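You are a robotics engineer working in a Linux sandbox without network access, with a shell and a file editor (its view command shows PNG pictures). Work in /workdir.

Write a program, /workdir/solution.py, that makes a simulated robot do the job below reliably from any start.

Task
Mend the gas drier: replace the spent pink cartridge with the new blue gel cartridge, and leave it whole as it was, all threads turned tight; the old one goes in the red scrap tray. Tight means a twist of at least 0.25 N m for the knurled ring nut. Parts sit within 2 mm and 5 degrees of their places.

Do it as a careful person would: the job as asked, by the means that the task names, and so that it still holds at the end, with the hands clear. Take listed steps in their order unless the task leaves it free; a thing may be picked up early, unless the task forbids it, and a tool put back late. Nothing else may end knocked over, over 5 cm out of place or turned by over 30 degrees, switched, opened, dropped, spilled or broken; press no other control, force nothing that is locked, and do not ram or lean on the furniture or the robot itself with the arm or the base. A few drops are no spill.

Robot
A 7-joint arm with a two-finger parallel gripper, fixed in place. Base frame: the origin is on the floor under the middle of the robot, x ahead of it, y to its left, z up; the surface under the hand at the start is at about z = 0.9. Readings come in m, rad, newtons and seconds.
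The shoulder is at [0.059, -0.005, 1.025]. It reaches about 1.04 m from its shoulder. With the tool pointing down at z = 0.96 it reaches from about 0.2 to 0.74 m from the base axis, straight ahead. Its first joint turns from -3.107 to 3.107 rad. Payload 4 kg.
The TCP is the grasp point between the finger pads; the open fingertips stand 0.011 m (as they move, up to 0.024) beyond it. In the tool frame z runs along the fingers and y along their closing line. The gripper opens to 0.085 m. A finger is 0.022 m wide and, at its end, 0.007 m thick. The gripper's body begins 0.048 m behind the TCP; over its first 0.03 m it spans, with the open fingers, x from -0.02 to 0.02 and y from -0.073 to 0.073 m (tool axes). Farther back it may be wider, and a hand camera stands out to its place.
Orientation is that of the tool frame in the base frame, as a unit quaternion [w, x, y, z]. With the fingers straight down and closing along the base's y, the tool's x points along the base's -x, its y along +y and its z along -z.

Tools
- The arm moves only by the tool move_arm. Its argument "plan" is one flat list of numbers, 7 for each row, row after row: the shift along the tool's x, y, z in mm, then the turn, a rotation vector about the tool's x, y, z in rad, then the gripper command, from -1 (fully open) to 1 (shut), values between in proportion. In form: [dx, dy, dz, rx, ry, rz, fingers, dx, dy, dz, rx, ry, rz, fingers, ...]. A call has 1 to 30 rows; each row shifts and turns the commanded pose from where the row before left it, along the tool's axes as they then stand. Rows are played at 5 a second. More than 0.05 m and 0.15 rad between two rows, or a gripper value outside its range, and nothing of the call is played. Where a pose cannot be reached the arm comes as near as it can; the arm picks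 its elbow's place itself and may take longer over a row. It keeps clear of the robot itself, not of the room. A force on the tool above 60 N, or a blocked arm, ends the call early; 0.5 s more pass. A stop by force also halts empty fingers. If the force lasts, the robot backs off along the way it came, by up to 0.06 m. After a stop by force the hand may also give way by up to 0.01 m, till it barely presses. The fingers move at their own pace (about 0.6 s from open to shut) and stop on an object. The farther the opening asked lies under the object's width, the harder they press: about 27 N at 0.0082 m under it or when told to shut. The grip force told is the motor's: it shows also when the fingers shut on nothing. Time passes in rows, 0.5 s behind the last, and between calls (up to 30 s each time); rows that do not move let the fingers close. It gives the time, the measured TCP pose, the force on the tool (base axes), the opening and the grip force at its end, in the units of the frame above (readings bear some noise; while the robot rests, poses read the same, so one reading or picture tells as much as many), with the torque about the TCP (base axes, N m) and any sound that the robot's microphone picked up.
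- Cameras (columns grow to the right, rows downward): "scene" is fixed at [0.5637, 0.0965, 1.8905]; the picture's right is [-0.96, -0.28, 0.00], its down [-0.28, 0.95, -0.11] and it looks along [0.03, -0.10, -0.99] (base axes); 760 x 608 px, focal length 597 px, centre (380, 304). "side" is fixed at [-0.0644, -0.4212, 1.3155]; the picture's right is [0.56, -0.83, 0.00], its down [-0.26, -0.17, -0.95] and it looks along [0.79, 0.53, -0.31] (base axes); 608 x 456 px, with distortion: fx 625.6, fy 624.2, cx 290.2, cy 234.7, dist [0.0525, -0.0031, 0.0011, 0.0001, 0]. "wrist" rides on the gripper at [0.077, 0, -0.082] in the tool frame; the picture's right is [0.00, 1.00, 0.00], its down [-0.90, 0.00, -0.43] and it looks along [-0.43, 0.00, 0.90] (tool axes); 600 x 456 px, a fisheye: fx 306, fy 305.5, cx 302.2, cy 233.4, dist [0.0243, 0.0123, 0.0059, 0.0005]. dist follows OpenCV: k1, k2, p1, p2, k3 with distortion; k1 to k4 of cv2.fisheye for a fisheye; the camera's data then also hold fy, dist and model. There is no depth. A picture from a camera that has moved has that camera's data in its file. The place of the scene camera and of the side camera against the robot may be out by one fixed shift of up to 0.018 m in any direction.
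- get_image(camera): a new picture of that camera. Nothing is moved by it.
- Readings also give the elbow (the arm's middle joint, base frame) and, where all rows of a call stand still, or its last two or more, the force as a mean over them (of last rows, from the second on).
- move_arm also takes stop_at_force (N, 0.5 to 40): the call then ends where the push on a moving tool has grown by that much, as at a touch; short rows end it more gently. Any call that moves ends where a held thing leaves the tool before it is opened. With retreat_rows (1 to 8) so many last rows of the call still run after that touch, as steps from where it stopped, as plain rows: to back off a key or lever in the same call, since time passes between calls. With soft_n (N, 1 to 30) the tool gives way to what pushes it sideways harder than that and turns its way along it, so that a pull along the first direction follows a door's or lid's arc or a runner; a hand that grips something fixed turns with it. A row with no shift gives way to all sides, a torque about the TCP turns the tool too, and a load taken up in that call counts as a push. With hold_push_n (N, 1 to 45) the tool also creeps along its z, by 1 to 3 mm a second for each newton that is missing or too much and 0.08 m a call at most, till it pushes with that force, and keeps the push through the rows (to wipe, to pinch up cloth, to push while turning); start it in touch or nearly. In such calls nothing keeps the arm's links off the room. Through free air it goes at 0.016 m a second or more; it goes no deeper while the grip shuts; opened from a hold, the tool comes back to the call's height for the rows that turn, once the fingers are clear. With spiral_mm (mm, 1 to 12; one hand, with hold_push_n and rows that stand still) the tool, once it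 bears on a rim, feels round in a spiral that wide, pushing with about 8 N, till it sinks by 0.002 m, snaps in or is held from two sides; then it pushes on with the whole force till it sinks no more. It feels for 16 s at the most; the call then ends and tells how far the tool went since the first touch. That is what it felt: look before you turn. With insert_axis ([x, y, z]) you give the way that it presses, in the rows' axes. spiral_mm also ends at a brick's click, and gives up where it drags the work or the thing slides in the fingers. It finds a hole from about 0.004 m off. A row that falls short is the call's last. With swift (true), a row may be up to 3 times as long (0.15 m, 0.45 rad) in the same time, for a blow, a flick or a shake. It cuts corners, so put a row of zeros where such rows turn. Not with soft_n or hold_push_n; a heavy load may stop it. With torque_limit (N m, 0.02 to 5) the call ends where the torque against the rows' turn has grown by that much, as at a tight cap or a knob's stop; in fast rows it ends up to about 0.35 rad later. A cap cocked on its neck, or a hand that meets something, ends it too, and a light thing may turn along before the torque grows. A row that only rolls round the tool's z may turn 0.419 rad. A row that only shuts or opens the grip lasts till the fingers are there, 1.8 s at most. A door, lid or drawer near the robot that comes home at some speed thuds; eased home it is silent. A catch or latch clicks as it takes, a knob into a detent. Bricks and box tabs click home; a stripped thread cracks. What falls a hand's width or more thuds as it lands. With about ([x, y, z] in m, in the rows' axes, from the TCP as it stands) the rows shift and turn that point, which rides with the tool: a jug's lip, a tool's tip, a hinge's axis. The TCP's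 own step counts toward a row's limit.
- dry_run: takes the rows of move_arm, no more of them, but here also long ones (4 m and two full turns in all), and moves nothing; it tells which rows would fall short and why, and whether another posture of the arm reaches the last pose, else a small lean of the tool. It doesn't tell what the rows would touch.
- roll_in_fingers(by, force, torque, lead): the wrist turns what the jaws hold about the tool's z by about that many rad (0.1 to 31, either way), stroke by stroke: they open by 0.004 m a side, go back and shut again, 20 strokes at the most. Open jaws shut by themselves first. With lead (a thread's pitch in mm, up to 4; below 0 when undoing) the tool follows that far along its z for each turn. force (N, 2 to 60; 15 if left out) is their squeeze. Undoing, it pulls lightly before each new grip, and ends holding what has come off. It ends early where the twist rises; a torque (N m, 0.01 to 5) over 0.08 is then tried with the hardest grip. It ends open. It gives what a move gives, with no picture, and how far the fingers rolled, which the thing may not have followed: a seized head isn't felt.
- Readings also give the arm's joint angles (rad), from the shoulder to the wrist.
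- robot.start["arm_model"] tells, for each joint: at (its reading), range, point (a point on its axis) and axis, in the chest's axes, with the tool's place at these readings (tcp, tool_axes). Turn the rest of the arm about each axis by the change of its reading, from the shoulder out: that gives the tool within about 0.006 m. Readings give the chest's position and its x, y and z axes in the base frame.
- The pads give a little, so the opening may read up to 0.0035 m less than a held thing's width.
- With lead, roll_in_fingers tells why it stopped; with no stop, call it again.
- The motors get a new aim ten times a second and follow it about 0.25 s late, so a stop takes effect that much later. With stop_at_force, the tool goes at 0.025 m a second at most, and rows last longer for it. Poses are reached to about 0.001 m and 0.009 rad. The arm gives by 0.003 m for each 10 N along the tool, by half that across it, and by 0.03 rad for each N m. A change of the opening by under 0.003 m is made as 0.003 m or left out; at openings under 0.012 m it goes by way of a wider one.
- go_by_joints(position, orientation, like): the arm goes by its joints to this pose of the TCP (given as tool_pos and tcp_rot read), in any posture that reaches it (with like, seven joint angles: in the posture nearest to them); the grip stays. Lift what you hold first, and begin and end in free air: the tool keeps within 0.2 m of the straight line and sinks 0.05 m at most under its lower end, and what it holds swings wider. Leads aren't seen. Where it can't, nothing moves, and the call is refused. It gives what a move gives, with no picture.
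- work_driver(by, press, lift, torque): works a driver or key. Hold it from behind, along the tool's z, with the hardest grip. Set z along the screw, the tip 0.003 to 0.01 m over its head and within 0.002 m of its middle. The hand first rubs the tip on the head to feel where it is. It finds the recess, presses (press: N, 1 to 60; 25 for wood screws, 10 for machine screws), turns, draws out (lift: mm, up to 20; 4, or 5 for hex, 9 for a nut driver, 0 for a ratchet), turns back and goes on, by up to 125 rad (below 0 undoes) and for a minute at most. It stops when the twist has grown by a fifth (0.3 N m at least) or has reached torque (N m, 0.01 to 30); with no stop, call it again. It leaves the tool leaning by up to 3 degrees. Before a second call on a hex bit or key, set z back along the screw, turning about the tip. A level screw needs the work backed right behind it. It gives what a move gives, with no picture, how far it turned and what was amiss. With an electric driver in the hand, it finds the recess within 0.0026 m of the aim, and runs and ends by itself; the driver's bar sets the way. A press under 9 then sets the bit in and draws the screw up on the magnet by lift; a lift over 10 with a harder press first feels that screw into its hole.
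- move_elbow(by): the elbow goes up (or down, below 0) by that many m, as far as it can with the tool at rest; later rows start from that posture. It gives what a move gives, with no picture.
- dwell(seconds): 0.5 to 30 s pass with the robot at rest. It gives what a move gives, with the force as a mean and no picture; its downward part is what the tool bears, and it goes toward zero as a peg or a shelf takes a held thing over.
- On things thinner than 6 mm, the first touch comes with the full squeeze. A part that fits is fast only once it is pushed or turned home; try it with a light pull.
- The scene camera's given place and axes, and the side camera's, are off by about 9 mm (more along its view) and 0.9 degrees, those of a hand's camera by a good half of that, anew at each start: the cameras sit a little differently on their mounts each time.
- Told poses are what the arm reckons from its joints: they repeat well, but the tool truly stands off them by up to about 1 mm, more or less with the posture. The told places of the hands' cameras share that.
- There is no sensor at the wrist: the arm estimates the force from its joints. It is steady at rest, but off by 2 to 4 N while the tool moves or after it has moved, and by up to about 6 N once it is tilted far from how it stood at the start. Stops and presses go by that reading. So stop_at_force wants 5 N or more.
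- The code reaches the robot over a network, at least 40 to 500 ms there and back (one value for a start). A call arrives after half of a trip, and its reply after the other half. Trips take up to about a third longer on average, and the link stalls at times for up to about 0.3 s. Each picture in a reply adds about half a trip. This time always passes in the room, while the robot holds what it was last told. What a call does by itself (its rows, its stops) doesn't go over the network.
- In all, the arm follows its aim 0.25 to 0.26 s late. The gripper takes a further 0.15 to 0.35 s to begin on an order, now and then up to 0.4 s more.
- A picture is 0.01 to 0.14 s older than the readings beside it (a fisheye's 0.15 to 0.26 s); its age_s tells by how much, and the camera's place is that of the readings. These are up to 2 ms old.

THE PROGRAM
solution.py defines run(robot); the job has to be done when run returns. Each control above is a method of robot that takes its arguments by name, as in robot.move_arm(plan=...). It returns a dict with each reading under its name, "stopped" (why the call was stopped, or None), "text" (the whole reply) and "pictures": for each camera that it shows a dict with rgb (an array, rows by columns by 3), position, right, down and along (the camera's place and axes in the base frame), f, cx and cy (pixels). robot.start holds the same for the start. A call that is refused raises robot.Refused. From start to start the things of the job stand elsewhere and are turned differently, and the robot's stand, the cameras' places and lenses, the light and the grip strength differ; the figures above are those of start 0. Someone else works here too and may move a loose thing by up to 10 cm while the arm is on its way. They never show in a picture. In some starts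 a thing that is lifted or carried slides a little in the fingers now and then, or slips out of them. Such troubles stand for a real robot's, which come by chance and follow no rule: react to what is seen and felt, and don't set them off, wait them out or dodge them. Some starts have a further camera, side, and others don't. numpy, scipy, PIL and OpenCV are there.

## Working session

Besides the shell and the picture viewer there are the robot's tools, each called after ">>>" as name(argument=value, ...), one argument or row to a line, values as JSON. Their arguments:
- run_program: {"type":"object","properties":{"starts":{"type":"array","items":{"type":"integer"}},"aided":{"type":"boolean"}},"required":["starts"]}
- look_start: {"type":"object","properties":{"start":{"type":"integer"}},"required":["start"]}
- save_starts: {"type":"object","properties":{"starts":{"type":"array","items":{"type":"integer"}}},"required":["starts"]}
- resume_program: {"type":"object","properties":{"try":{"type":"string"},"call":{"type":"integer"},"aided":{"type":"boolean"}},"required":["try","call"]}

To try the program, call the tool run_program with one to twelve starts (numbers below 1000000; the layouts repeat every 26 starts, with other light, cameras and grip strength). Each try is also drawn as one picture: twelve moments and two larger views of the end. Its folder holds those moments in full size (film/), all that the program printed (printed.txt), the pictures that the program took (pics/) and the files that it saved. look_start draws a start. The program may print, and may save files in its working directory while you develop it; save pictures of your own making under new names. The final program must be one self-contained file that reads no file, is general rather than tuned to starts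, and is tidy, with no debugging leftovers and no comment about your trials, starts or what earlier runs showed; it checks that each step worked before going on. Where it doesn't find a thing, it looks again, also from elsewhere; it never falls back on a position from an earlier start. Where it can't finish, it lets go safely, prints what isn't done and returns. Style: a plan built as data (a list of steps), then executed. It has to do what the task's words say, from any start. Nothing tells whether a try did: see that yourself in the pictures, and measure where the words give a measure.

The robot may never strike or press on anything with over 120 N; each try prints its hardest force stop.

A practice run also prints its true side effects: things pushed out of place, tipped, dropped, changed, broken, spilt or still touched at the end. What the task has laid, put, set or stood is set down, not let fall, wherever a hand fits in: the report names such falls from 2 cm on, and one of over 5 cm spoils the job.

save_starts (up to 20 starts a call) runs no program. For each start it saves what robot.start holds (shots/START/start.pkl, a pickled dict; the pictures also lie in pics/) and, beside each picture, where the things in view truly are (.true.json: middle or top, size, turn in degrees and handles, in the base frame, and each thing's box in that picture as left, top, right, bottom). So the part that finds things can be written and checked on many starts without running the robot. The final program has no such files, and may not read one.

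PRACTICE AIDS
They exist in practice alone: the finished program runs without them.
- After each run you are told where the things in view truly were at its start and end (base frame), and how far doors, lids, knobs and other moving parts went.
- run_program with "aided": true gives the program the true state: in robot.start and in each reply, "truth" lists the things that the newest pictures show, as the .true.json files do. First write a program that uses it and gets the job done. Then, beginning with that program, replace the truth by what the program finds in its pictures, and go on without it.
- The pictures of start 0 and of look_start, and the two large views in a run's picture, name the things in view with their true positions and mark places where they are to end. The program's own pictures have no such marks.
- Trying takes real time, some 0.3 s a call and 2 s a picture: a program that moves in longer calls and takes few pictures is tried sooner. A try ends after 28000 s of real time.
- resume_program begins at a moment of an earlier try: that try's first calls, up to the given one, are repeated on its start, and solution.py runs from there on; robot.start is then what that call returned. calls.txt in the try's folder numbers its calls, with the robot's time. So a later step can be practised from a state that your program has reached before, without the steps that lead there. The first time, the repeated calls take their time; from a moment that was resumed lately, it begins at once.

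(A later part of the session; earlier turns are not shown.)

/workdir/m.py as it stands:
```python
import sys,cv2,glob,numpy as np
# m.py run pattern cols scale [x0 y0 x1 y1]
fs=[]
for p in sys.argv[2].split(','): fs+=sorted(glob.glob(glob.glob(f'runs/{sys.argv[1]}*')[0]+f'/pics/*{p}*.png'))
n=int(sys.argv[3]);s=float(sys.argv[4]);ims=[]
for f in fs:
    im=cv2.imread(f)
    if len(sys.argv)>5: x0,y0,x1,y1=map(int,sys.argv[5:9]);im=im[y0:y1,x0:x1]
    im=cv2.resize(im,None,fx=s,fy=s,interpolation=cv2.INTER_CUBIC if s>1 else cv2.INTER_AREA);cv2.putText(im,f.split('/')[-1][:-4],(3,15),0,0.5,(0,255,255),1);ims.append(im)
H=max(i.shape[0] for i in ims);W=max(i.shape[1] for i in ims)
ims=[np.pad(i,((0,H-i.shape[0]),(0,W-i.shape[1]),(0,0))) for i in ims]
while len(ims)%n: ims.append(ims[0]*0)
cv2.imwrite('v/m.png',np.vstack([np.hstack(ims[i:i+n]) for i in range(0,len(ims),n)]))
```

```bash
cd /workdir; cut -c1-330 runs/012_start5/log.txt | tail -12; echo; grep -v "stroke" runs/012_start21/log.txt | sed -n '/PRINT Done: undo/,/PRINT Done: take off the dust/p' | cut -c1-290
```

```text
    circle DISC guess [0.4681 0.0446 1.029 ] -> [0.4701 0.0483 1.029 ] r=11.87
    circle DIAL guess [0.4701 0.0483 0.946 ] -> [0.4492 0.1289 0.946 ] r=15.72
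11 t=22.6 survey>go>play 8 [0.4647, 0.048, 1.0829] F [1.7, 1.8, -2.6] Tz -0.31 o 0.0851 0.0  | 
12 PIC survey>look 
    circle DISC guess [0.4681 0.0446 1.029 ] -> [0.4697 0.047  1.029 ] r=11.81
    circle DIAL guess [0.4697 0.047  0.946 ] -> [0.449  0.1274 0.946 ] r=15.73
    CAL 8 [0.001268964596036492, -0.0030520722891855074, -0.003059563402842299, 0.0008011749766225493, -0.005932481650068642, 0.0040005360594195] 0.5616756762127074
13 t=23.8 survey>map_table>scan>go>play 11 [0.4655, 0.047, 1.0862] F [2.0, 1.2, -2.8] Tz -0.26 o 0.0851 0.0  out of reach, approached as far as the arm can: row 1 (row 1: the arm would meet the robot's body; short by 0.008 m and 0.052 rad) | 
14 t=24.6 survey>map_table>scan>go>play 11 [0.4654, 0.047, 1.0861] F [2.0, 1.3, -2.7] Tz -0.26 o 0.0851 0.0  out of reach, approached as far as the arm can: row 1 (row 1: the arm would meet the robot's body; short by 0.01 m and 0.07 rad) | 
PRINT Stopped: the arm fell short of its aim. Not done: look over the table; undo the ring nut; take off the bell and the nut; take off the dust cap; put the spent cartridge in the scrap tray; put the new cartridge in the drier; put the dust cap back; put the bell and the nut back; turn the ring nut tight; take the hand away
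15 t=25.5 let_go>release>jaws 1 [0.4654, 0.047, 1.0861] F [1.9, 1.2, -2.6] Tz -0.24 o 0.0851 0.2  | 
END cpu 0.718590799 {'base': ((0.461, 0.063, 0.926), -61.0, 0), 'blue': ((0.642, -0.111, 0.942), 39.0, 0), 'cap': ((0.471, 0.046, 1.02), -61.0, 0), 'bell': ((0.471, 0.046, 0.993), -61.0, 0), 'nut': ((0.471, 0.046, 0.948), -61.0, 0), 'pink': ((0.471, 0.046, 0.978), -61.0, 0), 'scrap': ((0.683, 0.239, 0.904), -84.0, 0), 'leaflet':

PRINT Done: undo the ring nut
    parking_spot [0.4922 0.0031 0.9   ]
    parking_spot [0.4922 0.0031 0.9   ]
    parking_spot [0.4922 0.0031 0.9   ]
    parking_spot [0.4922 0.0031 0.9   ]
107 t=246.3 transfer>pick>jaws 1 [0.6211, -0.087, 1.0774] F [0.1, 0.1, -1.0] Tz -0.14 o 0.0852 0.1  | 
108 t=249.0 transfer>pick>go>play 8 [0.6211, -0.088, 1.0791] F [0.1, 1.0, 1.5] Tz -0.03 o 0.0852 0.0  | 
109 PIC transfer>pick>see>look 
    circle DISC guess [ 0.6237 -0.0891  1.029 ] -> [ 0.6238 -0.0887  1.029 ] r=12.04
110 t=250.6 transfer>pick>go>play 4 [0.621, -0.0881, 1.0778] F [-0.5, 1.3, 1.5] Tz -0.04 o 0.0852 0.2  | 
111 PIC transfer>pick>see>look 
    circle DISC guess [ 0.6238 -0.0887  1.029 ] -> [ 0.624  -0.0887  1.029 ] r=12.00
112 t=252.2 transfer>pick>go>play 4 [0.622, -0.0886, 1.0777] F [1.1, 1.3, 0.8] Tz -0.09 o 0.0852 0.0  | 
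113 t=253.4 transfer>pick>jaws 1 [0.6219, -0.0886, 1.0777] F [1.2, 1.3, 0.9] Tz -0.09 o 0.0724 0.1  | 
114 t=257.2 transfer>pick>lower>play 16 [0.6217, -0.0883, 1.0161] F [1.2, 0.2, 1.0] Tz 0.19 o 0.0724 0.0  | 
115 t=259.1 transfer>pick>jaws 1 [0.6217, -0.0883, 1.0158] F [1.2, -1.3, -0.8] Tz 0.09 o 0.042 37.7  | bell[0.624, -0.09, 0.993]y-145.0t0 nut[0.623, -0.09, 0.954]y-26.0t0
    pick None foot [ 0.624  -0.0887  0.948 ] rel [  0.4   0.  -63.3] lean 25 rel heading -0
116 t=262.1 transfer>lift>play 12 [0.6223, -0.0886, 1.0319] F [0.4, -0.2, -2.5] Tz -0.2 o 0.042 37.7  | bell[0.624, -0.09, 1.009]y-145.0t0 nut[0.624, -0.09, 0.964]y-26.0t0
117 t=264.3 transfer>lift>go>play 8 [0.6224, -0.0884, 1.1306] F [1.0, -0.2, -2.0] Tz -0.22 o 0.042 37.5  | bell[0.624, -0.09, 1.108]y-145.0t0 nut[0.624, -0.09, 1.063]y-26.0t0
118 PIC transfer>lift>look 
    circle KNURL guess [ 0.6247 -0.0886  1.0748] -> [ 0.6238 -0.0885  1.0748] r=29.65
    check_hold None foot [ 0.6246 -0.0886  1.0663] rel [  0.3   0.1 -59.8] lean 25 rel heading -0
    parking_spot [0.4922 0.0031 0.9   ]
119 t=267.3 transfer>into_table>approach>go>play 11 [0.4084, 0.0618, 1.127] F [0.6, -0.5, -1.9] Tz -0.08 o 0.042 37.6  | bell[0.41, 0.059, 1.104]y-171.0t0 nut[0.41, 0.06, 1.059]y-52.0t0
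120 PIC transfer>into_table>approach>look 
    circle KNURL guess [0.4107 0.0603 1.0747] -> [0.4104 0.0607 1.0747] r=29.43
    check_hold None foot [0.4109 0.0604 1.065 ] rel [  0.7  -0.2 -57.5] lean 25 rel heading -44
121 t=269.7 transfer>into_table>stand_at>centre_over>go>play 8 [0.4902, 0.0039, 1.1264] F [-0.5, 0.1, -2.4] Tz -0.03 o 0.042 37.7  | bell[0.492, 0.002, 1.104]y-171.0t0 nut[0.492, 0.002, 1.059]y-52.0t0
122 t=272.3 transfer>into_table>stand_at>centre_over>go>play 10 [0.4901, 0.0041, 0.9892] F [0.3, 1.2, -0.4] Tz 0.01 o 0.042 37.8  | bell[0.492, 0.002, 0.967]y-171.0t0 nut[0.491, 0.003, 0.922]y-52.0t0
    centre_over None foot [0.4923 0.0029 0.9272] rel [  0.5  -0.1 -57.5] lean 25 rel heading -35
123 t=276.0 transfer>into_table>stand_at>set_down>lower>play 24 [0.4907, 0.0042, 0.9679] F [-0.8, 0.7, -1.4] Tz 0.0 o 0.042 37.4 stopped in row 15: the force on the tool changed by as much as was asked; the commanded pose now lies on the row's line, as far along as the tool got | bell[0.49
    set_down True foot [0.493  0.0028 0.9059] rel [  0.6  -0.2 -57.5] lean 25 rel heading -35
124 t=277.2 transfer>release>jaws 1 [0.4907, 0.0042, 0.9679] F [-0.6, 0.6, -1.7] Tz 0.01 o 0.0616 0.1  | 
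125 t=279.2 transfer>release>rise>go>play 7 [0.4899, 0.0047, 1.0795] F [0.8, -0.3, -3.2] Tz -0.25 o 0.0616 0.0  | 
126 PIC transfer>see>look 
    circle KNURL guess [0.4922 0.0031 0.924 ] -> None
PRINT bell with nut: it is not seen where it was put
127 t=280.5 transfer>let_go>release>jaws 1 [0.4899, 0.0047, 1.0793] F [0.8, -0.3, -3.1] Tz -0.25 o 0.0816 0.0  | 
    parking_spot [ 0.4662 -0.1449  0.9   ]
    parking_spot [ 0.4662 -0.1449  0.9   ]
    parking_spot [ 0.4662 -0.1449  0.9   ]
    parking_spot [ 0.4662 -0.1449  0.9   ]
128 t=281.9 transfer>pick>jaws 1 [0.4899, 0.0047, 1.0793] F [0.9, -0.4, -3.1] Tz -0.25 o 0.0852 0.1  | 
129 t=283.3 transfer>pick>go>play 4 [0.4909, 0.0034, 1.0792] F [0.5, -1.0, -0.5] Tz -0.01 o 0.0852 0.1  | 
130 PIC transfer>pick>see>look 
    circle KNURL guess [0.4922 0.0031 0.924 ] -> [0.4923 0.003  0.924 ] r=29.29
131 t=285.1 transfer>pick>go>play 5 [0.4905, 0.0042, 1.0295] F [0.8, 0.6, -0.3] Tz -0.02 o 0.0852 0.1  | 
132 PIC transfer>pick>see>look 
    circle KNURL guess [0.4923 0.003  0.924 ] -> [0.4923 0.0028 0.924 ] r=29.31
133 t=286.7 transfer>pick>go>play 4 [0.4905, 0.0042, 1.0298] F [0.9, 0.7, -0.4] Tz -0.04 o 0.0852 0.1  | 
134 t=287.9 transfer>pick>jaws 1 [0.4905, 0.0042, 1.0297] F [0.8, 0.5, -0.3] Tz -0.02 o 0.0724 0.0  | 
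135 t=291.7 transfer>pick>lower>play 16 [0.4903, 0.004, 0.9683] F [0.4, 1.4, -0.8] Tz -0.07 o 0.0724 0.0  | 
136 t=293.6 transfer>pick>jaws 1 [0.4904, 0.004, 0.9683] F [0.5, 1.6, -0.9] Tz -0.1 o 0.0416 37.5  | 
    pick None foot [0.4923 0.0028 0.9   ] rel [ -0.   -0.3 -63.8] lean 25 rel heading -30
137 t=296.6 transfer>lift>play 12 [0.4911, 0.0037, 0.9838] F [1.0, 1.3, -1.9] Tz -0.32 o 0.0416 37.7  | bell[0.493, 0.001, 0.96]y-171.0t0 nut[0.492, 0.001, 0.915]y-52.0t0
138 t=299.5 transfer>lift>go>play 11 [0.4909, 0.0037, 1.131] F [0.4, 0.5, -0.8] Tz -0.29 o 0.0416 37.5  | bell[0.493, 0.001, 1.108]y-171.0t0 nut[0.493, 0.001, 1.063]y-52.0t0
139 PIC transfer>lift>look 
    circle KNURL guess [0.4927 0.0025 1.0747] -> [0.493  0.0022 1.0747] r=29.16
    check_hold None foot [0.4932 0.0021 1.0636] rel [  0.5  -0.7 -62.9] lean 25 rel heading -30
    parking_spot [0.4922 0.0031 0.9   ]
140 t=301.4 transfer>into_table>approach>go>play 6 [0.4086, 0.0612, 1.1301] F [1.0, -1.0, -2.1] Tz -0.05 o 0.0416 38.2  | bell[0.41, 0.059, 1.107]y-176.0t0 nut[0.41, 0.059, 1.062]y-57.0t0
141 PIC transfer>into_table>approach>look nut[0.41, 0.058, 1.062]y-57.0t0
    circle KNURL guess [0.4106 0.0587 1.0747] -> [0.4071 0.0604 1.0747] r=32.15
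    check_hold None foot [0.4107 0.0585 1.0783] rel [  0.4  -1.3 -47.3] lean 25 rel heading -44
142 t=303.9 transfer>into_table>stand_at>centre_over>go>play 8 [0.49, 0.0044, 1.1304] F [0.4, 1.9, -2.8] Tz -0.25 o 0.0416 38.0  | bell[0.492, 0.002, 1.107]y-176.0t0 nut[0.492, 0.002, 1.062]y-57.0t0
143 t=306.7 transfer>into_table>stand_at>centre_over>go>play 11 [0.4902, 0.0045, 0.9782] F [-0.1, 0.1, 0.3] Tz 0.05 o 0.0416 38.1  | bell[0.492, 0.002, 0.955]y-176.0t0 nut[0.492, 0.003, 0.912]y-57.0t0
144 t=308.1 transfer>into_table>stand_at>centre_over>play 4 [0.4904, 0.0058, 0.9785] F [-0.5, -0.6, -0.6] Tz 0.08 o 0.0416 38.3  | bell[0.492, 0.003, 0.955]y-176.0t0
145 t=309.5 transfer>into_table>stand_at>centre_over>play 4 [0.4904, 0.0058, 0.9784] F [-0.4, -0.6, -0.6] Tz 0.08 o 0.0416 37.1  | 
    centre_over None foot [0.4926 0.0035 0.9266] rel [  0.4  -1.1 -47.3] lean 25 rel heading -35
146 t=311.9 transfer>into_table>stand_at>set_down>lower>play 24 [0.4899, 0.0058, 0.9683] F [-0.3, 0.2, -0.3] Tz 0.06 o 0.0416 37.6 stopped in row 9: the force on the tool changed by as much as was asked; the commanded pose now lies on the row's line, as far along as the tool got | bell[0.4
    set_down False foot [0.4921 0.0035 0.9165] rel [  0.4  -1.1 -47.3] lean 25 rel heading -35
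PRINT bell with nut: it found nothing level to stand on
    parking_spot [0.4922 0.0031 0.9   ]
147 t=314.1 transfer>let_go>rise>go>play 8 [0.4906, 0.0048, 1.1147] F [-0.1, 0.8, -1.5] Tz -0.22 o 0.0416 37.4  | bell[0.492, 0.002, 1.091]y-176.0t0 nut[0.493, 0.002, 1.046]y-57.0t0
148 t=315.5 transfer>let_go>go>play 4 [0.4905, 0.0047, 1.1146] F [0.3, 1.1, -1.4] Tz -0.14 o 0.0416 37.9  | bell[0.492, 0.002, 1.091]y-171.0t0 nut[0.493, 0.002, 1.046]y-53.0t0
149 t=322.1 transfer>let_go>lower>play 30 [0.4894, 0.0052, 1.0259] F [0.2, -0.6, -0.1] Tz 0.14 o 0.0416 37.3  | bell[0.491, 0.003, 1.003]y-171.0t0 nut[0.492, 0.003, 0.958]y-52.0t0
150 t=327.3 transfer>let_go>lower>play 23 [0.4889, 0.006, 0.9682] F [1.0, -0.1, 0.0] Tz 0.01 o 0.0416 37.8 stopped in row 23: the force on the tool changed by as much as was asked; the commanded pose now lies on the row's line, as far along as the tool got | bell[0.491, 0.004, 0.945]y-171.
151 t=328.7 transfer>let_go>release>jaws 1 [0.4889, 0.006, 0.9682] F [1.1, 0.0, -0.4] Tz 0.01 o 0.0624 0.1  | 
152 t=330.7 transfer>let_go>release>rise>go>play 7 [0.4886, 0.0059, 1.08] F [0.2, 0.2, -2.0] Tz -0.22 o 0.0624 0.0  | 
    parking_spot [ 0.4662 -0.1449  0.9   ]
    parking_spot [ 0.4662 -0.1449  0.9   ]
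    parking_spot [ 0.4662 -0.1449  0.9   ]
    parking_spot [ 0.4662 -0.1449  0.9   ]
153 t=332.2 transfer>pick>jaws 1 [0.4886, 0.0059, 1.08] F [0.0, 0.2, -2.0] Tz -0.21 o 0.0852 0.1  | 
154 t=333.6 transfer>pick>go>play 4 [0.4905, 0.0043, 1.0789] F [0.2, 0.6, -0.9] Tz -0.06 o 0.0852 0.2  | 
155 PIC transfer>pick>see>look 
    circle KNURL guess [0.4922 0.0031 0.924 ] -> [0.4914 0.004  0.924 ] r=29.33
156 t=335.4 transfer>pick>go>play 5 [0.4899, 0.0051, 1.0296] F [0.7, 1.9, -0.5] Tz -0.07 o 0.0852 0.1  | 
157 PIC transfer>pick>see>look 
    circle KNURL guess [0.4914 0.004  0.924 ] -> [0.4917 0.004  0.924 ] r=29.36
158 t=337.0 transfer>pick>go>play 4 [0.4899, 0.0051, 1.0298] F [0.6, 1.9, -0.4] Tz -0.06 o 0.0852 0.1  | 
159 t=338.2 transfer>pick>jaws 1 [0.4899, 0.0051, 1.0298] F [0.7, 1.9, -0.4] Tz -0.07 o 0.0724 0.2  | 
160 t=342.0 transfer>pick>lower>play 16 [0.4902, 0.0051, 0.9677] F [0.4, 0.2, -1.2] Tz -0.02 o 0.0724 0.1  | 
161 t=343.7 transfer>pick>jaws 1 [0.4902, 0.0051, 0.968] F [0.2, -0.3, -1.4] Tz -0.02 o 0.0416 37.3  | 
    pick None foot [0.4917 0.004  0.9   ] rel [ -0.4  -0.  -63.5] lean 25 rel heading -30
162 t=346.7 transfer>lift>play 12 [0.491, 0.0047, 0.9841] F [1.4, -0.5, -1.2] Tz -0.21 o 0.0416 37.7  | bell[0.491, 0.003, 0.961]y-171.0t0 nut[0.491, 0.003, 0.916]y-52.0t0
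163 t=349.5 transfer>lift>go>play 11 [0.4901, 0.0047, 1.1303] F [1.0, 1.7, -1.7] Tz -0.32 o 0.0416 37.3  | bell[0.491, 0.003, 1.107]y-171.0t0 nut[0.49, 0.003, 1.062]y-52.0t0
164 PIC transfer>lift>look 
    circle KNURL guess [0.4915 0.0036 1.0743] -> [0.4908 0.0036 1.0743] r=29.20
    check_hold None foot [0.491  0.0035 1.0634] rel [ -0.9  -0.2 -62.4] lean 25 rel heading -30
    parking_spot [0.4922 0.0031 0.9   ]
165 t=351.6 transfer>into_table>approach>go>play 6 [0.4079, 0.061, 1.1301] F [1.9, 0.5, -0.1] Tz -0.05 o 0.0416 37.7  | bell[0.409, 0.06, 1.107]y-176.0t0 nut[0.408, 0.059, 1.062]y-57.0t0
166 PIC transfer>into_table>approach>look bell[0.409, 0.059, 1.107]y-176.0t0 nut[0.409, 0.059, 1.062]y-57.0t0
    circle KNURL guess [0.4089 0.0598 1.0752] -> None
    check_hold None foot [0.4089 0.0598 1.0632] rel [ -0.8  -0.  -62.4] lean 25 rel heading -44
167 t=354.2 transfer>into_table>stand_at>centre_over>go>play 9 [0.4919, 0.0044, 1.1299] F [-1.0, 1.0, -1.7] Tz -0.05 o 0.0416 36.9  | bell[0.492, 0.003, 1.107]y-176.0t0 nut[0.492, 0.002, 1.062]y-57.0t0
168 t=356.8 transfer>into_table>stand_at>centre_over>go>play 10 [0.4915, 0.0049, 0.9939] F [2.2, 0.1, -2.2] Tz -0.08 o 0.0416 37.3  | bell[0.492, 0.003, 0.971]y-176.0t0 nut[0.491, 0.003, 0.926]y-57.0t0
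169 t=358.2 transfer>into_table>stand_at>centre_over>play 4 [0.4916, 0.0049, 0.9941] F [2.2, 0.2, -2.2] Tz -0.08 o 0.0416 37.5  | nut[0.492, 0.003, 0.926]y-57.0t0
170 t=359.6 transfer>into_table>stand_at>centre_over>play 4 [0.4907, 0.0039, 0.994] F [1.5, -0.3, -2.4] Tz -0.06 o 0.0416 37.4  | bell[0.491, 0.002, 0.971]y-176.0t0 nut[0.491, 0.002, 0.926]y-57.0t0
    centre_over None foot [0.4917 0.0025 0.9271] rel [ -0.9  -0.1 -62.4] lean 25 rel heading -35
171 t=363.5 transfer>into_table>stand_at>set_down>lower>play 24 [0.4911, 0.0036, 0.9679] F [0.6, 1.1, 0.0] Tz -0.01 o 0.0416 37.6 stopped in row 17: the force on the tool changed by as much as was asked; the commanded pose now lies on the row's line, as far along as the tool got | bell[0.4
    set_down True foot [0.4921 0.0022 0.901 ] rel [ -0.7  -0.2 -62.4] lean 25 rel heading -35
172 t=365.1 transfer>release>jaws 1 [0.4911, 0.0036, 0.9679] F [0.7, 1.0, -0.6] Tz -0.01 o 0.0624 0.1  | 
173 t=367.1 transfer>release>rise>go>play 7 [0.4913, 0.0029, 1.08] F [1.4, 0.6, -0.1] Tz -0.27 o 0.0624 0.0  | 
174 PIC transfer>see>look 
    circle KNURL guess [0.4922 0.0031 0.924 ] -> [0.4918 0.0024 0.924 ] r=29.29
PRINT Done: take off the bell and the nut
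    parking_spot [ 0.4662 -0.1469  0.9   ]
    parking_spot [ 0.4662 -0.1469  0.9   ]
    parking_spot [ 0.4662 -0.1469  0.9   ]
    parking_spot [ 0.4662 -0.1469  0.9   ]
175 t=368.6 transfer>pick>jaws 1 [0.4913, 0.0029, 1.0798] F [1.4, 0.8, 0.0] Tz -0.27 o 0.0852 0.0  | 
176 t=370.8 transfer>pick>go>play 8 [0.6232, -0.0885, 1.0795] F [0.5, 1.4, -0.2] Tz -0.2 o 0.0852 0.1  | 
177 PIC transfer>pick>see>look 
    circle DISC guess [ 0.624  -0.0887  1.029 ] -> [ 0.6243 -0.0887  1.029 ] r=12.17
178 t=372.4 transfer>pick>go>play 4 [0.622, -0.0883, 1.0677] F [-0.3, -0.5, 0.8] Tz 0.03 o 0.0852 0.1  | 
179 PIC transfer>pick>see>look 
    circle DISC guess [ 0.6243 -0.0887  1.029 ] -> [ 0.6245 -0.0888  1.029 ] r=12.15
180 t=374.0 transfer>pick>go>play 4 [0.6221, -0.0883, 1.0679] F [-0.3, -0.5, 0.7] Tz 0.02 o 0.0852 0.0  | 
181 t=375.2 transfer>pick>jaws 1 [0.6221, -0.0883, 1.0679] F [-0.3, -0.5, 0.8] Tz 0.02 o 0.0652 0.0  | 
182 t=377.6 transfer>pick>lower>play 9 [0.6225, -0.0882, 1.041] F [0.3, 0.6, -0.4] Tz 0.1 o 0.0652 0.1  | 
183 t=379.5 transfer>pick>jaws 1 [0.6225, -0.0881, 1.0409] F [0.3, 0.7, -0.4] Tz 0.1 o 0.0352 37.9  | cap[0.623, -0.09, 1.02]y-146.0t0
184 PIC transfer>pick>look 
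    circle DISC guess [ 0.6245 -0.0888  1.029 ] -> [ 0.624 -0.089  1.029] r=12.15
    pick None foot [ 0.624 -0.089  1.011] rel [ -0.5  -0.7 -25.4] lean 25 rel heading 0
185 t=382.7 transfer>lift>play 12 [0.6226, -0.0891, 1.0565] F [1.2, 2.5, -1.4] Tz -0.44 o 0.0352 37.8  | cap[0.623, -0.09, 1.036]y-146.0t0
186 t=384.3 transfer>lift>go>play 5 [0.6228, -0.0885, 1.0798] F [0.7, 0.7, -1.0] Tz -0.28 o 0.0352 38.0  | cap[0.623, -0.09, 1.059]y-146.0t0
187 PIC transfer>lift>look 
    circle DISC guess [ 0.6244 -0.0894  1.0679] -> [ 0.6243 -0.0896  1.0679] r=12.14
    check_hold None foot [ 0.6243 -0.0896  1.0498] rel [ -0.6  -0.7 -25.5] lean 25 rel heading 0
    parking_spot [ 0.4662 -0.1469  0.9   ]
188 t=387.3 transfer>into_table>approach>go>play 11 [0.4231, -0.0539, 1.0797] F [-0.6, -1.0, -1.8] Tz 0.0 o 0.0352 38.2  | cap[0.423, -0.056, 1.059]y158.0t0
189 PIC transfer>into_table>approach>look 
    circle DISC guess [ 0.423  -0.0557  1.0677] -> [ 0.424  -0.0555  1.0677] r=12.16
    check_hold None foot [ 0.424  -0.0556  1.0498] rel [  0.    0.2 -25.4] lean 25 rel heading -56
190 t=389.9 transfer>into_table>stand_at>centre_over>go>play 9 [0.4652, -0.1457, 1.0796] F [0.6, -0.3, -2.0] Tz -0.23 o 0.0352 38.2  | cap[0.465, -0.148, 1.059]y158.0t0
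191 t=392.6 transfer>into_table>stand_at>centre_over>go>play 10 [0.465, -0.1447, 0.9448] F [-0.2, 0.9, -0.8] Tz 0.04 o 0.0352 37.6  | cap[0.465, -0.147, 0.924]y158.0t0
192 t=393.9 transfer>into_table>stand_at>centre_over>play 4 [0.4659, -0.1455, 0.9452] F [-0.3, -0.7, 0.0] Tz 0.01 o 0.0352 37.6  | cap[0.466, -0.148, 0.925]y158.0t0
193 t=395.6 transfer>into_table>stand_at>centre_over>play 4 [0.4653, -0.1453, 0.945] F [1.2, 0.3, -0.5] Tz -0.11 o 0.0352 38.2  | cap[0.465, -0.148, 0.924]y158.0t0
    centre_over None foot [ 0.4661 -0.1469  0.9151] rel [  0.    0.2 -25.4] lean 25 rel heading -45
194 t=398.6 transfer>into_table>stand_at>set_down>lower>play 14 [0.4653, -0.1453, 0.9297] F [1.2, 1.0, -0.4] Tz -0.09 o 0.0352 37.9 stopped in row 12: the force on the tool changed by as much as was asked; the commanded pose now lies on the row's line, as far along as the tool got | cap[0.
    set_down True foot [ 0.4662 -0.1469  0.8998] rel [  0.    0.3 -25.4] lean 25 rel heading -45
195 t=399.8 transfer>release>jaws 1 [0.4653, -0.1453, 0.9296] F [1.4, 0.9, -0.8] Tz -0.09 o 0.062 0.1  | 
196 t=402.0 transfer>release>rise>go>play 8 [0.4645, -0.1456, 1.0794] F [1.1, -0.7, 0.1] Tz -0.25 o 0.062 0.1  | 
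197 PIC transfer>see>look 
    circle DISC guess [ 0.4662 -0.1469  0.918 ] -> [ 0.4659 -0.147   0.918 ] r=12.26
PRINT Done: take off the dust cap
```

```bash
cd /workdir; cat > lg.py <<'E'
import sys,re,glob
# lg.py run from to [filter]
L=open(glob.glob(f'runs/{sys.argv[1]}')[0]+'/log.txt').read().split('\n'); a,b=int(sys.argv[2]),int(sys.argv[3]); n=0
for l in L:
    m=re.match(r'(\d+) ',l)
    if m: n=int(m.group(1))
    if a<=n<=b and 'parking_spot' not in l and (len(sys.argv)<5 or re.search(sys.argv[4],l)):
        l=re.sub(r'stopped in row (\d+): the force.*?got',r'FORCE@\1',l); l=l.replace('transfer>','').replace('>go>play','').replace('>play','').replace('out of reach, approached as far as the arm can','OOR').replace(', ',' ').replace('0.','.')
        print(l[:260])
E
python3 lg.py 012_start21 258 285; grep -n "Done" runs/012_start1/log.txt | head -20; python3 lg.py 012_start1 20 30
```

```text
258 t=499.0 pick>jaws 1 [.5064 -.1142 1.0788] F [1.9 -.4 -1.6] Tz -.17 o .0848 .0  | 
259 t=50.9 pick 6 [.5069 -.1132 1.0795] F [.1 .1 -1.3] Tz .07 o .0848 .0  | 
260 PIC pick>see>look 
    circle DISC guess [ .5081 -.1153  .918 ] -> None
261 t=503.7 pick>seek>scan 10 [.5025 -.0694 1.249] F [.3 1.7 -1.0] Tz -.29 o .0848 .1  | 
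262 PIC pick>seek>scan>look 
    circle DISC guess [ .4342 -.157   .918 ] -> None
    circle DISC guess [.5362 .241  .918 ] -> None
    circle DISC guess [.5002 .219  .918 ] -> None
    circle DISC guess [.6342 .143  .918 ] -> None
    circle DISC guess [.6042 .207  .918 ] -> None
    circle DISC guess [.5642 .081  .918 ] -> None
    circle DISC guess [.5762 .239  .918 ] -> None
    circle DISC guess [ .7282 -.017   .918 ] -> None
    find_standing None
263 t=506.8 pick>seek>scan 10 [.4731 -.2777 1.2498] F [.3 .6 -.4] Tz .0 o .0848 .1  | 
264 PIC pick>seek>scan>look 
    circle DISC guess [ .4352 -.1558  .918 ] -> None
    circle DISC guess [.6392 .1462 .918 ] -> None
    circle DISC guess [ .5592 -.1298  .918 ] -> None
    circle DISC guess [.5712 .0782 .918 ] -> None
    circle DISC guess [.6212 .1082 .918 ] -> None
    circle DISC guess [ .7312 -.0118  .918 ] -> None
    find_standing None
265 t=511.0 pick>seek>scan 16 [.5386 .1379 1.2493] F [.4 1.2 .7] Tz -.04 o .0848 .1  | 
266 PIC pick>seek>scan>look 
    circle DISC guess [.6248 .1169 .918 ] -> None
    circle DISC guess [.5428 .2369 .918 ] -> None
    circle DISC guess [.5148 .1269 .918 ] -> None
    circle DISC guess [.5088 .2149 .918 ] -> None
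    circle DISC guess [.4948 .1629 .918 ] -> None
    circle DISC guess [ .7268 -.0231  .918 ] -> None
    circle DISC guess [.4728 .1969 .918 ] -> None
    circle DISC guess [ .5528 -.1431  .918 ] -> None
    find_standing None
267 t=514.1 pick>seek>scan 10 [.6012 -.0852 1.2498] F [1.5 1.6 .3] Tz -.22 o .0848 .1  | 
268 PIC pick>seek>scan>look 
    circle DISC guess [ .4333 -.1571  .918 ] -> None
    circle DISC guess [.5493 .2509 .918 ] -> None
    circle DISC guess [.5113 .2349 .918 ] -> None
    circle DISC guess [.6313 .1389 .918 ] -> None
    circle DISC guess [.5853 .2309 .918 ] -> None
    circle DISC guess [ .7273 -.0171  .918 ] -> None
    circle DISC guess [ .5533 -.1371  .918 ] -> None
    circle DISC guess [.5693 .0749 .918 ] -> None
    find_standing None
269 t=518.4 pick>seek>scan 16 [.2907 -.3831 1.2492] F [1.0 1.2 -.1] Tz -.09 o .0848 .1  | 
270 PIC pick>seek>scan>look 
    circle DISC guess [ .446  -.1536  .918 ] -> None
    circle DISC guess [ .562  -.1296  .918 ] -> None
    find_standing None
271 t=524.3 pick>seek>scan 23 [.3987 .2947 1.2498] F [.4 1.2 1.6] Tz -.14 o .0848 .0  | 
272 PIC pick>seek>scan>look 
    circle DISC guess [.6275 .1078 .918 ] -> None
    circle DISC guess [.5915 .0838 .918 ] -> None
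    circle DISC guess [.5555 .0658 .918 ] -> None
    circle DISC guess [.4975 .1958 .918 ] -> None
    circle DISC guess [ .7295 -.0282  .918 ] -> None
    circle DISC guess [.5615 .2438 .918 ] -> None
    circle DISC guess [.6395 .1478 .918 ] -> None
    circle DISC guess [.4875 .1558 .918 ] -> None
    find_standing None
273 t=528.2 pick>seek>scan 14 [.4138 -.0559 1.2504] F [.5 3.3 .6] Tz -.23 o .0848 .1  | 
274 PIC pick>seek>scan>look 
    circle DISC guess [ .4356 -.1576  .918 ] -> None
    circle DISC guess [.5376 .2384 .918 ] -> None
    circle DISC guess [.5056 .2144 .918 ] -> None
    circle DISC guess [.6376 .1384 .918 ] -> None
    circle DISC guess [.5776 .2424 .918 ] -> None
    circle DISC guess [.6176 .1884 .918 ] -> None
    circle DISC guess [.4956 .1724 .918 ] -> None
    circle DISC guess [ .5576 -.1356  .918 ] -> None
    find_standing None
275 t=533.2 pick>seek>scan 19 [.0676 -.447 1.2499] F [-.4 1.3 -.4] Tz -.04 o .0848 .0  | 
276 PIC pick>seek>scan>look 
    find_standing None
277 t=537.3 pick>seek>scan 29 [.1341 -.0139 1.2486] F [-.1 .4 .8] Tz -.03 o .0848 .1  OOR: row 14 (row 14: the arm would meet the robot's body; short by .02 m and .07 rad) | 
278 t=538.1 pick>seek>scan 16 [.1345 -.0144 1.2487] F [-.3 .5 .5] Tz -.03 o .0848 .1  OOR: row 1 (row 1: the arm would meet the robot's body; short by .017 m and .052 rad) | 
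PRINT dust cap: the arm fell short of its aim
279 t=539.1 let_go>release>jaws 1 [.1345 -.0144 1.2487] F [-.4 .6 .5] Tz -.04 o .0848 .1  | 
280 t=539.9 pick>jaws 1 [.1345 -.0144 1.2487] F [-.4 .5 .5] Tz -.03 o .0848 .1  | 
281 t=54.7 pick 16 [.1366 -.0149 1.2474] F [.3 1.2 .6] Tz -.1 o .0848 .0  OOR: row 1 (row 1: the arm would meet the robot's body; short by .013 m and .017 rad) | 
282 t=541.5 pick 15 [.1366 -.0149 1.2476] F [.2 1.2 .6] Tz -.11 o .0848 .1  OOR: row 1 (row 1: the arm would meet the robot's body; short by .017 m and .035 rad) | 
PRINT dust cap: the arm fell short of its aim
283 t=542.3 let_go>release>jaws 1 [.1366 -.0149 1.2476] F [.2 1.3 .6] Tz -.11 o .0848 .0  | 
284 t=543.1 pick>jaws 1 [.1366 -.0149 1.2476] F [.3 1.2 .4] Tz -.11 o .0848 .1  | 
285 t=544.0 pick 15 [.1366 -.0149 1.2476] F [.2 1.3 .4] Tz -.11 o .0848 .0  OOR: row 1 (row 1: the arm would meet the robot's body; short by .017 m and .035 rad) | 
35:PRINT Done: look over the table
144:PRINT Done: undo the ring nut
180:PRINT Done: take off the bell and the nut
218:PRINT Done: take off the dust cap
254:PRINT Done: put the spent cartridge in the scrap tray
289:PRINT Done: put the new cartridge in the drier
344:PRINT Done: put the dust cap back
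377:PRINT Done: put the bell and the nut back
495:PRINT Done: turn the ring nut tight
499:PRINT Done: take the hand away
20 t=4.9 undo_nut>reach_nut 12 [.4669 -.4339 1.0777] F [.0 -1.0 1.9] Tz .02 o .0853 .1  | 
21 PIC undo_nut>reach_nut>look 
    circle DISC guess [ .4663 -.4377  1.029 ] -> [ .4632 -.4321  1.029 ] r=12.06
22 t=43.4 undo_nut>reach_nut 4 [.4635 -.4283 1.0784] F [1.4 -1.5 1.1] Tz -.04 o .0853 .1  | 
23 t=49.9 undo_nut>reach_nut>lower 28 [.4633 -.4293 .9566] F [1.0 -1.7 2.3] Tz -.14 o .0853 .1  | 
24 t=52.5 undo_nut>stroke 8 [.4659 -.4302 .9571] F [1.3 -.6 .5] Tz -.02 o .0853 .1  | 
25 t=54.5 undo_nut>stroke>jaws 1 [.4661 -.4299 .9576] F [1.1 .0 1.1] Tz .19 o .0575 42.9  | cap[.464 -.432 1.02]y-162.0t0 bell[.464 -.432 .993]y-162.0t0 nut[.464 -.432 .948]y-162.0t0 pink[.464 -.432 .978]y-162.0t0
26 t=57.8 undo_nut>stroke 12 [.4624 -.4282 .9573] F [2.3 1.3 2.5] Tz -.19 o .0575 42.2  | cap[.464 -.433 1.02]y-162.0t0 nut[.464 -.432 .948]y-102.0t0
27 t=59.5 undo_nut>stroke>jaws 1 [.4613 -.4292 .9575] F [.9 -.8 1.9] Tz .01 o .0748 .0  | 
    stroke undone 60
28 t=62.8 undo_nut>stroke 12 [.4663 -.4292 .957] F [.7 -1.6 1.9] Tz -.03 o .0748 .1  | 
29 t=65.0 undo_nut>stroke>jaws 1 [.4665 -.429 .9574] F [1.1 -1.7 2.1] Tz -.05 o .0575 42.1  | bell[.464 -.433 .993]y-162.0t0 pink[.464 -.433 .978]y-162.0t0
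30 t=68.3 undo_nut>stroke 12 [.4618 -.4276 .9569] F [1.5 3.5 -.1] Tz .06 o .0575 41.9  | nut[.464 -.433 .949]y-41.0t0
```

View /workdir/runs/012_start21/film.png

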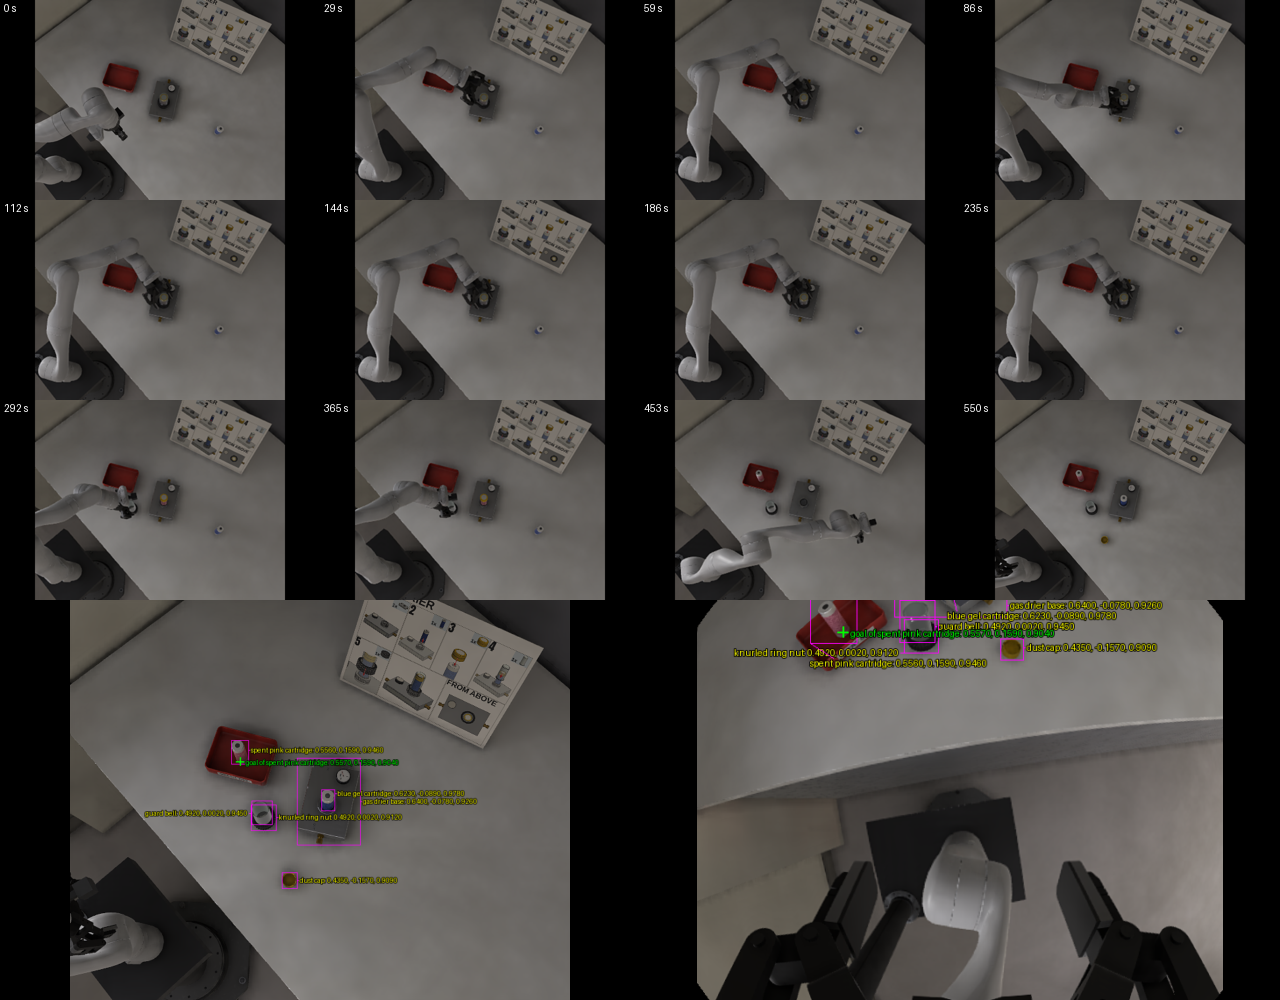

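```bash
cd /workdir; python3 lg.py 012_start21 243 257; python3 m.py 012_start21 24[5-9]_wrist,25[0-9]_wrist,26[0-2]_wrist 3 1
```

```text
243 t=476.9 pick>jaws 1 [.6213 -.0877 1.0799] F [.6 .4 .1] Tz -.09 o .0852 .0  | 
244 t=479.5 pick 10 [.4646 -.1458 1.0798] F [.4 .5 -.6] Tz -.09 o .0852 .0  | 
245 PIC pick>see>look 
    circle DISC guess [ .4659 -.147   .918 ] -> [ .4658 -.147   .918 ] r=12.29
246 t=481.7 pick 7 [.464 -.1454 .9571] F [.7 1.2 -1.1] Tz -.03 o .0852 .1  | 
247 PIC pick>see>look 
    circle DISC guess [ .4658 -.147   .918 ] -> [ .466  -.1472  .918 ] r=12.18
248 t=483.3 pick 4 [.4648 -.146 .9568] F [.5 1.9 -.8] Tz -.07 o .0852 .0  | 
249 t=484.5 pick>jaws 1 [.4656 -.1453 .957] F [.9 .9 -2.8] Tz -.06 o .0652 .0  | 
250 t=486.9 pick>lower 9 [.4651 -.1459 .9292] F [.5 1.6 .1] Tz .07 o .0652 .1  | 
251 t=488.6 pick>jaws 1 [.4651 -.1459 .9292] F [.5 1.4 .0] Tz .08 o .0348 37.7  | cap[.465 -.148 .909]y158.0t0
252 PIC pick>look 
    circle DISC guess [ .466  -.1472  .918 ] -> [ .4661 -.1473  .918 ] r=12.10
    pick None foot [ .4661 -.1473  .9   ] rel [ -.1   .5 -24.7] lean 25 rel heading -40
253 t=491.7 lift 12 [.4654 -.1462 .9453] F [-.3 .8 -1.0] Tz -.12 o .0348 37.3  | cap[.465 -.148 .925]y158.0t0
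254 t=494.3 lift 10 [.4656 -.1457 1.0796] F [-.1 .4 -3.1] Tz -.22 o .0348 37.5  | cap[.465 -.148 1.059]y158.0t0
255 PIC lift>look 
    circle DISC guess [ .4666 -.1471  1.0684] -> [ .4666 -.1473  1.0684] r=12.07
    check_hold None foot [ .4665 -.1472  1.0501] rel [ -.1   .4 -25. ] lean 25 rel heading -40
256 t=495.8 into_drier>approach 10 [.5064 -.114 1.0786] F [1.6 .5 -2.1] Tz -.12 o .016 2.6 stopped in row 4: the held thing left the tool; the commanded pose is now the measured one heard: thud | cap[.459 -.145 .92]y95.0t113
PRINT dust cap: the arm was stopped (stopped in row 4: the held thing left the tool; the commanded pose is now the measured one)
257 t=497.6 let_go>release>jaws 1 [.5064 -.1142 1.0788] F [1.9 -.5 -1.7] Tz -.16 o .062 .1  | cap[.435 -.157 .909]y71.0t180
```

View /workdir/v/m.png

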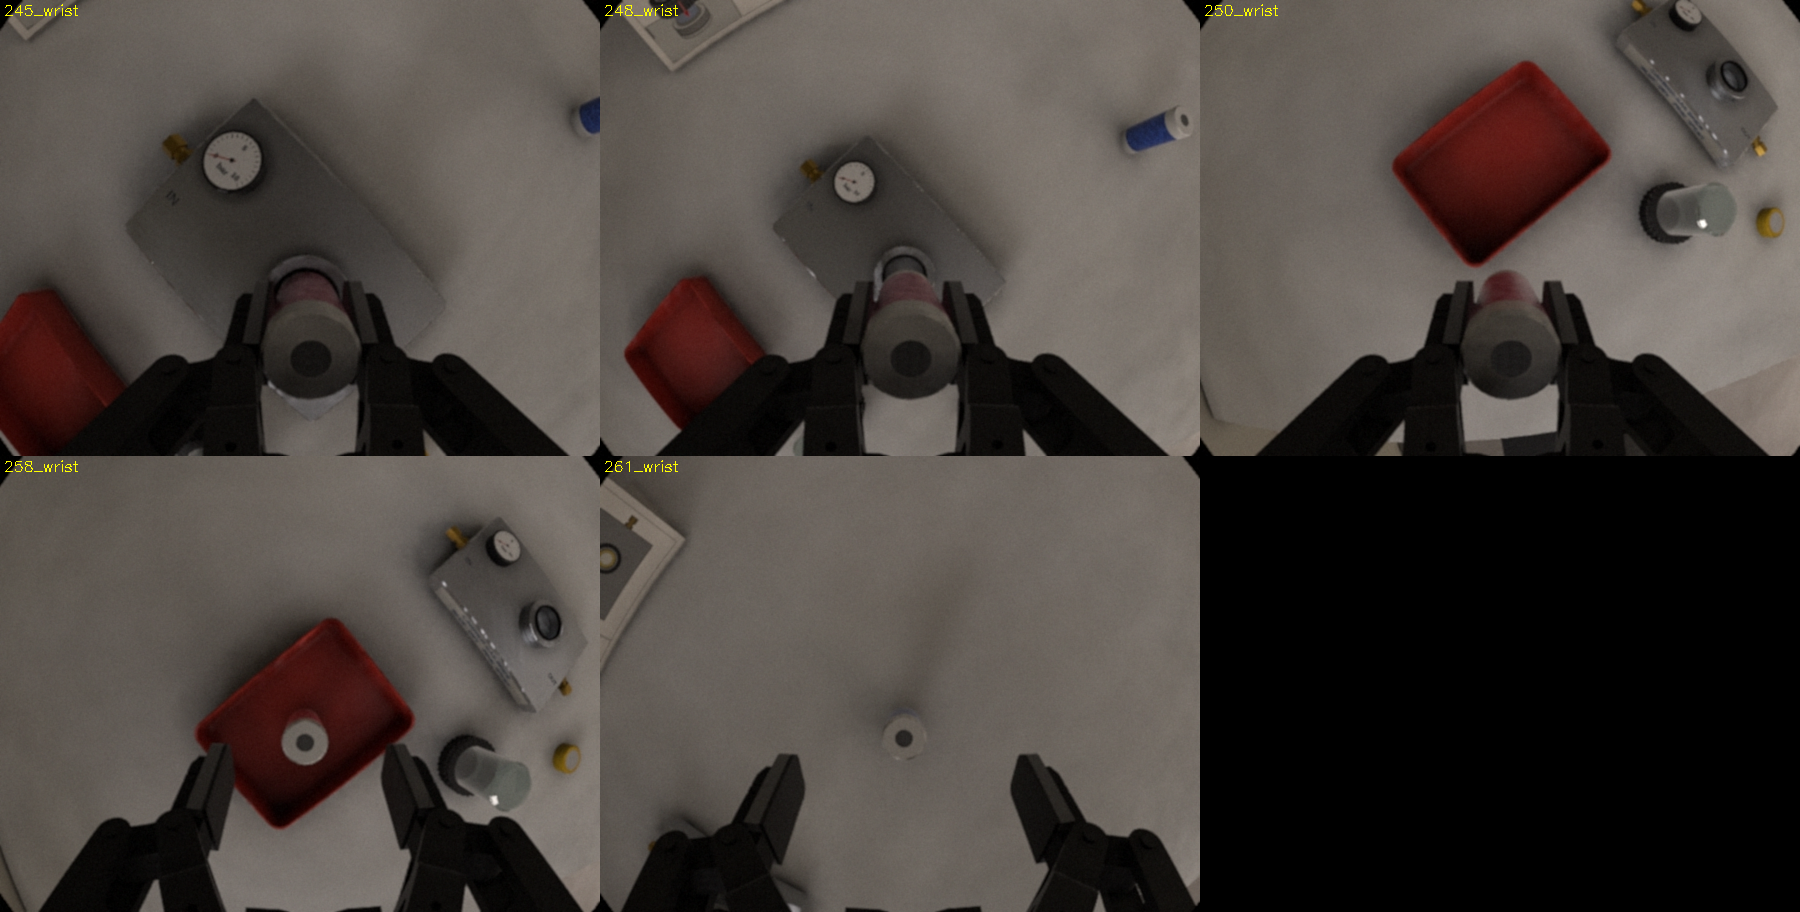

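```bash
cd /workdir; tail -8 runs/012_start5/calls.txt | cut -c1-200; ls runs/012_start5 runs/012_start5/film; grep -h "J=" runs/011_start5/printed.txt | head -7 | cut -c1-220;  grep -h "J=" runs/011_start18/printed.txt | head -7 | cut -c1-220; grep -c "reach" runs/011_*/printed.txt
```

```text
8 16.1 s get_image
9 19.6 s move_arm
10 19.7 s get_image
11 22.6 s move_arm
12 22.7 s get_image
13 23.8 s move_arm
14 24.6 s move_arm
15 25.5 s move_arm
runs/012_start5:
calls.txt
film
film.png
log.txt
pics
printed.txt
solution.py

runs/012_start5/film:
00_0s.png
01_0s.png
02_9s.png
03_9s.png
04_9s.png
05_16s.png
06_16s.png
07_23s.png
08_23s.png
09_23s.png
10_26s.png
11_26s.png
  go t=6.4 [0.5072 0.0501 1.25  ] h=-11 l=25 e=[ 0.2  0.2 -0.1] ease=0.59 J=[2.307, -0.077, 2.025, 1.262, 0.258, 1.45, -0.438] o=0.0851 
  go t=10.4 [0.471 0.046 1.1  ] h=66 l=25 e=[-0.3 -0.6 -0.2] ease=0.74 J=[2.142, -0.176, 2.264, 1.655, -0.302, 1.265, 1.377] o=0.0851 
  go t=13.7 [0.471 0.046 1.15 ] h=6 l=25 e=[-0.4  0.3 -0.3] ease=0.84 J=[2.047, 0.204, 2.241, 1.714, -0.312, 1.147, 0.356] o=0.0851 
  go t=17.1 [0.471 0.046 1.075] h=-64 l=25 e=[ 0.9 -0.3  0.7] ease=0.72 J=[1.401, 0.731, 1.792, 1.656, -0.419, 1.323, -0.74] o=0.0851 
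  go t=19.4 [0.471 0.046 1.08 ] h=-54 l=52 e=[ 0.1 -0.4 -0.4] ease=0.63 J=[1.684, 0.986, 1.925, 1.929, -0.347, 0.908, -0.735] o=0.0851 
  go t=22.0 [0.471 0.046 1.06 ] h=-24 l=25 e=[-0.2 -0.3  0.5] ease=0.64 J=[1.709, 0.365, 1.817, 1.911, -0.257, 0.915, -0.25] o=0.0851 
  go t=23.7 [0.4709 0.0459 1.09  ] h=-24 l=25 e=[-0.3  0.1 -0.1] ease=0.72 J=[1.756, 0.361, 1.885, 1.834, -0.239, 1.009, -0.253] o=0.0851 
  go t=6.0 [0.5093 0.0246 1.25  ] h=-14 l=25 e=[0.4 0.  0.1] ease=0.59 J=[-0.284, 0.087, -0.518, 1.218, 0.237, 1.459, -0.449] o=0.0852 
  go t=11.5 [0.499 0.024 1.1  ] h=63 l=25 e=[ 0.7  0.1 -1.1] ease=0.73 J=[-0.63, 0.23, -0.494, 1.55, -0.321, 1.26, 1.339] o=0.0852 
  go t=15.7 [0.499 0.024 1.15 ] h=3 l=25 e=[ 0.1 -0.3 -0.8] ease=0.84 J=[-0.44, 0.002, -0.485, 1.62, -0.003, 1.084, 0.009] o=0.0852 
  go t=20.0 [0.499 0.024 1.075] h=-67 l=25 e=[-0.6  0.  -0.4] ease=0.71 J=[0.0, 0.298, -0.48, 1.543, 0.583, 1.395, -1.752] o=0.0852 
  go t=23.2 [0.499 0.024 1.08 ] h=-57 l=52 e=[ 0.7  0.  -0.6] ease=0.69 J=[0.279, 0.304, -0.461, 1.827, 1.047, 1.407, -2.114] o=0.0852 
  go t=26.9 [0.499 0.024 1.06 ] h=-27 l=25 e=[ 0.5  0.1 -0.6] ease=0.68 J=[-0.363, 0.134, -0.695, 1.803, 0.485, 0.969, -1.009] o=0.0852 
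  go t=29.5 [0.4992 0.0241 1.09  ] h=-27 l=25 e=[ 0.4 -0.3 -0.1] ease=0.77 J=[-0.379, 0.11, -0.695, 1.721, 0.426, 1.054, -0.93] o=0.0852 
runs/011_start1/printed.txt:0
runs/011_start15/printed.txt:0
runs/011_start16/printed.txt:0
runs/011_start18/printed.txt:0
runs/011_start19/printed.txt:2
runs/011_start2/printed.txt:0
runs/011_start21/printed.txt:0
runs/011_start24/printed.txt:0
runs/011_start3/printed.txt:0
runs/011_start4/printed.txt:0
runs/011_start5/printed.txt:0
runs/011_start7/printed.txt:0
```

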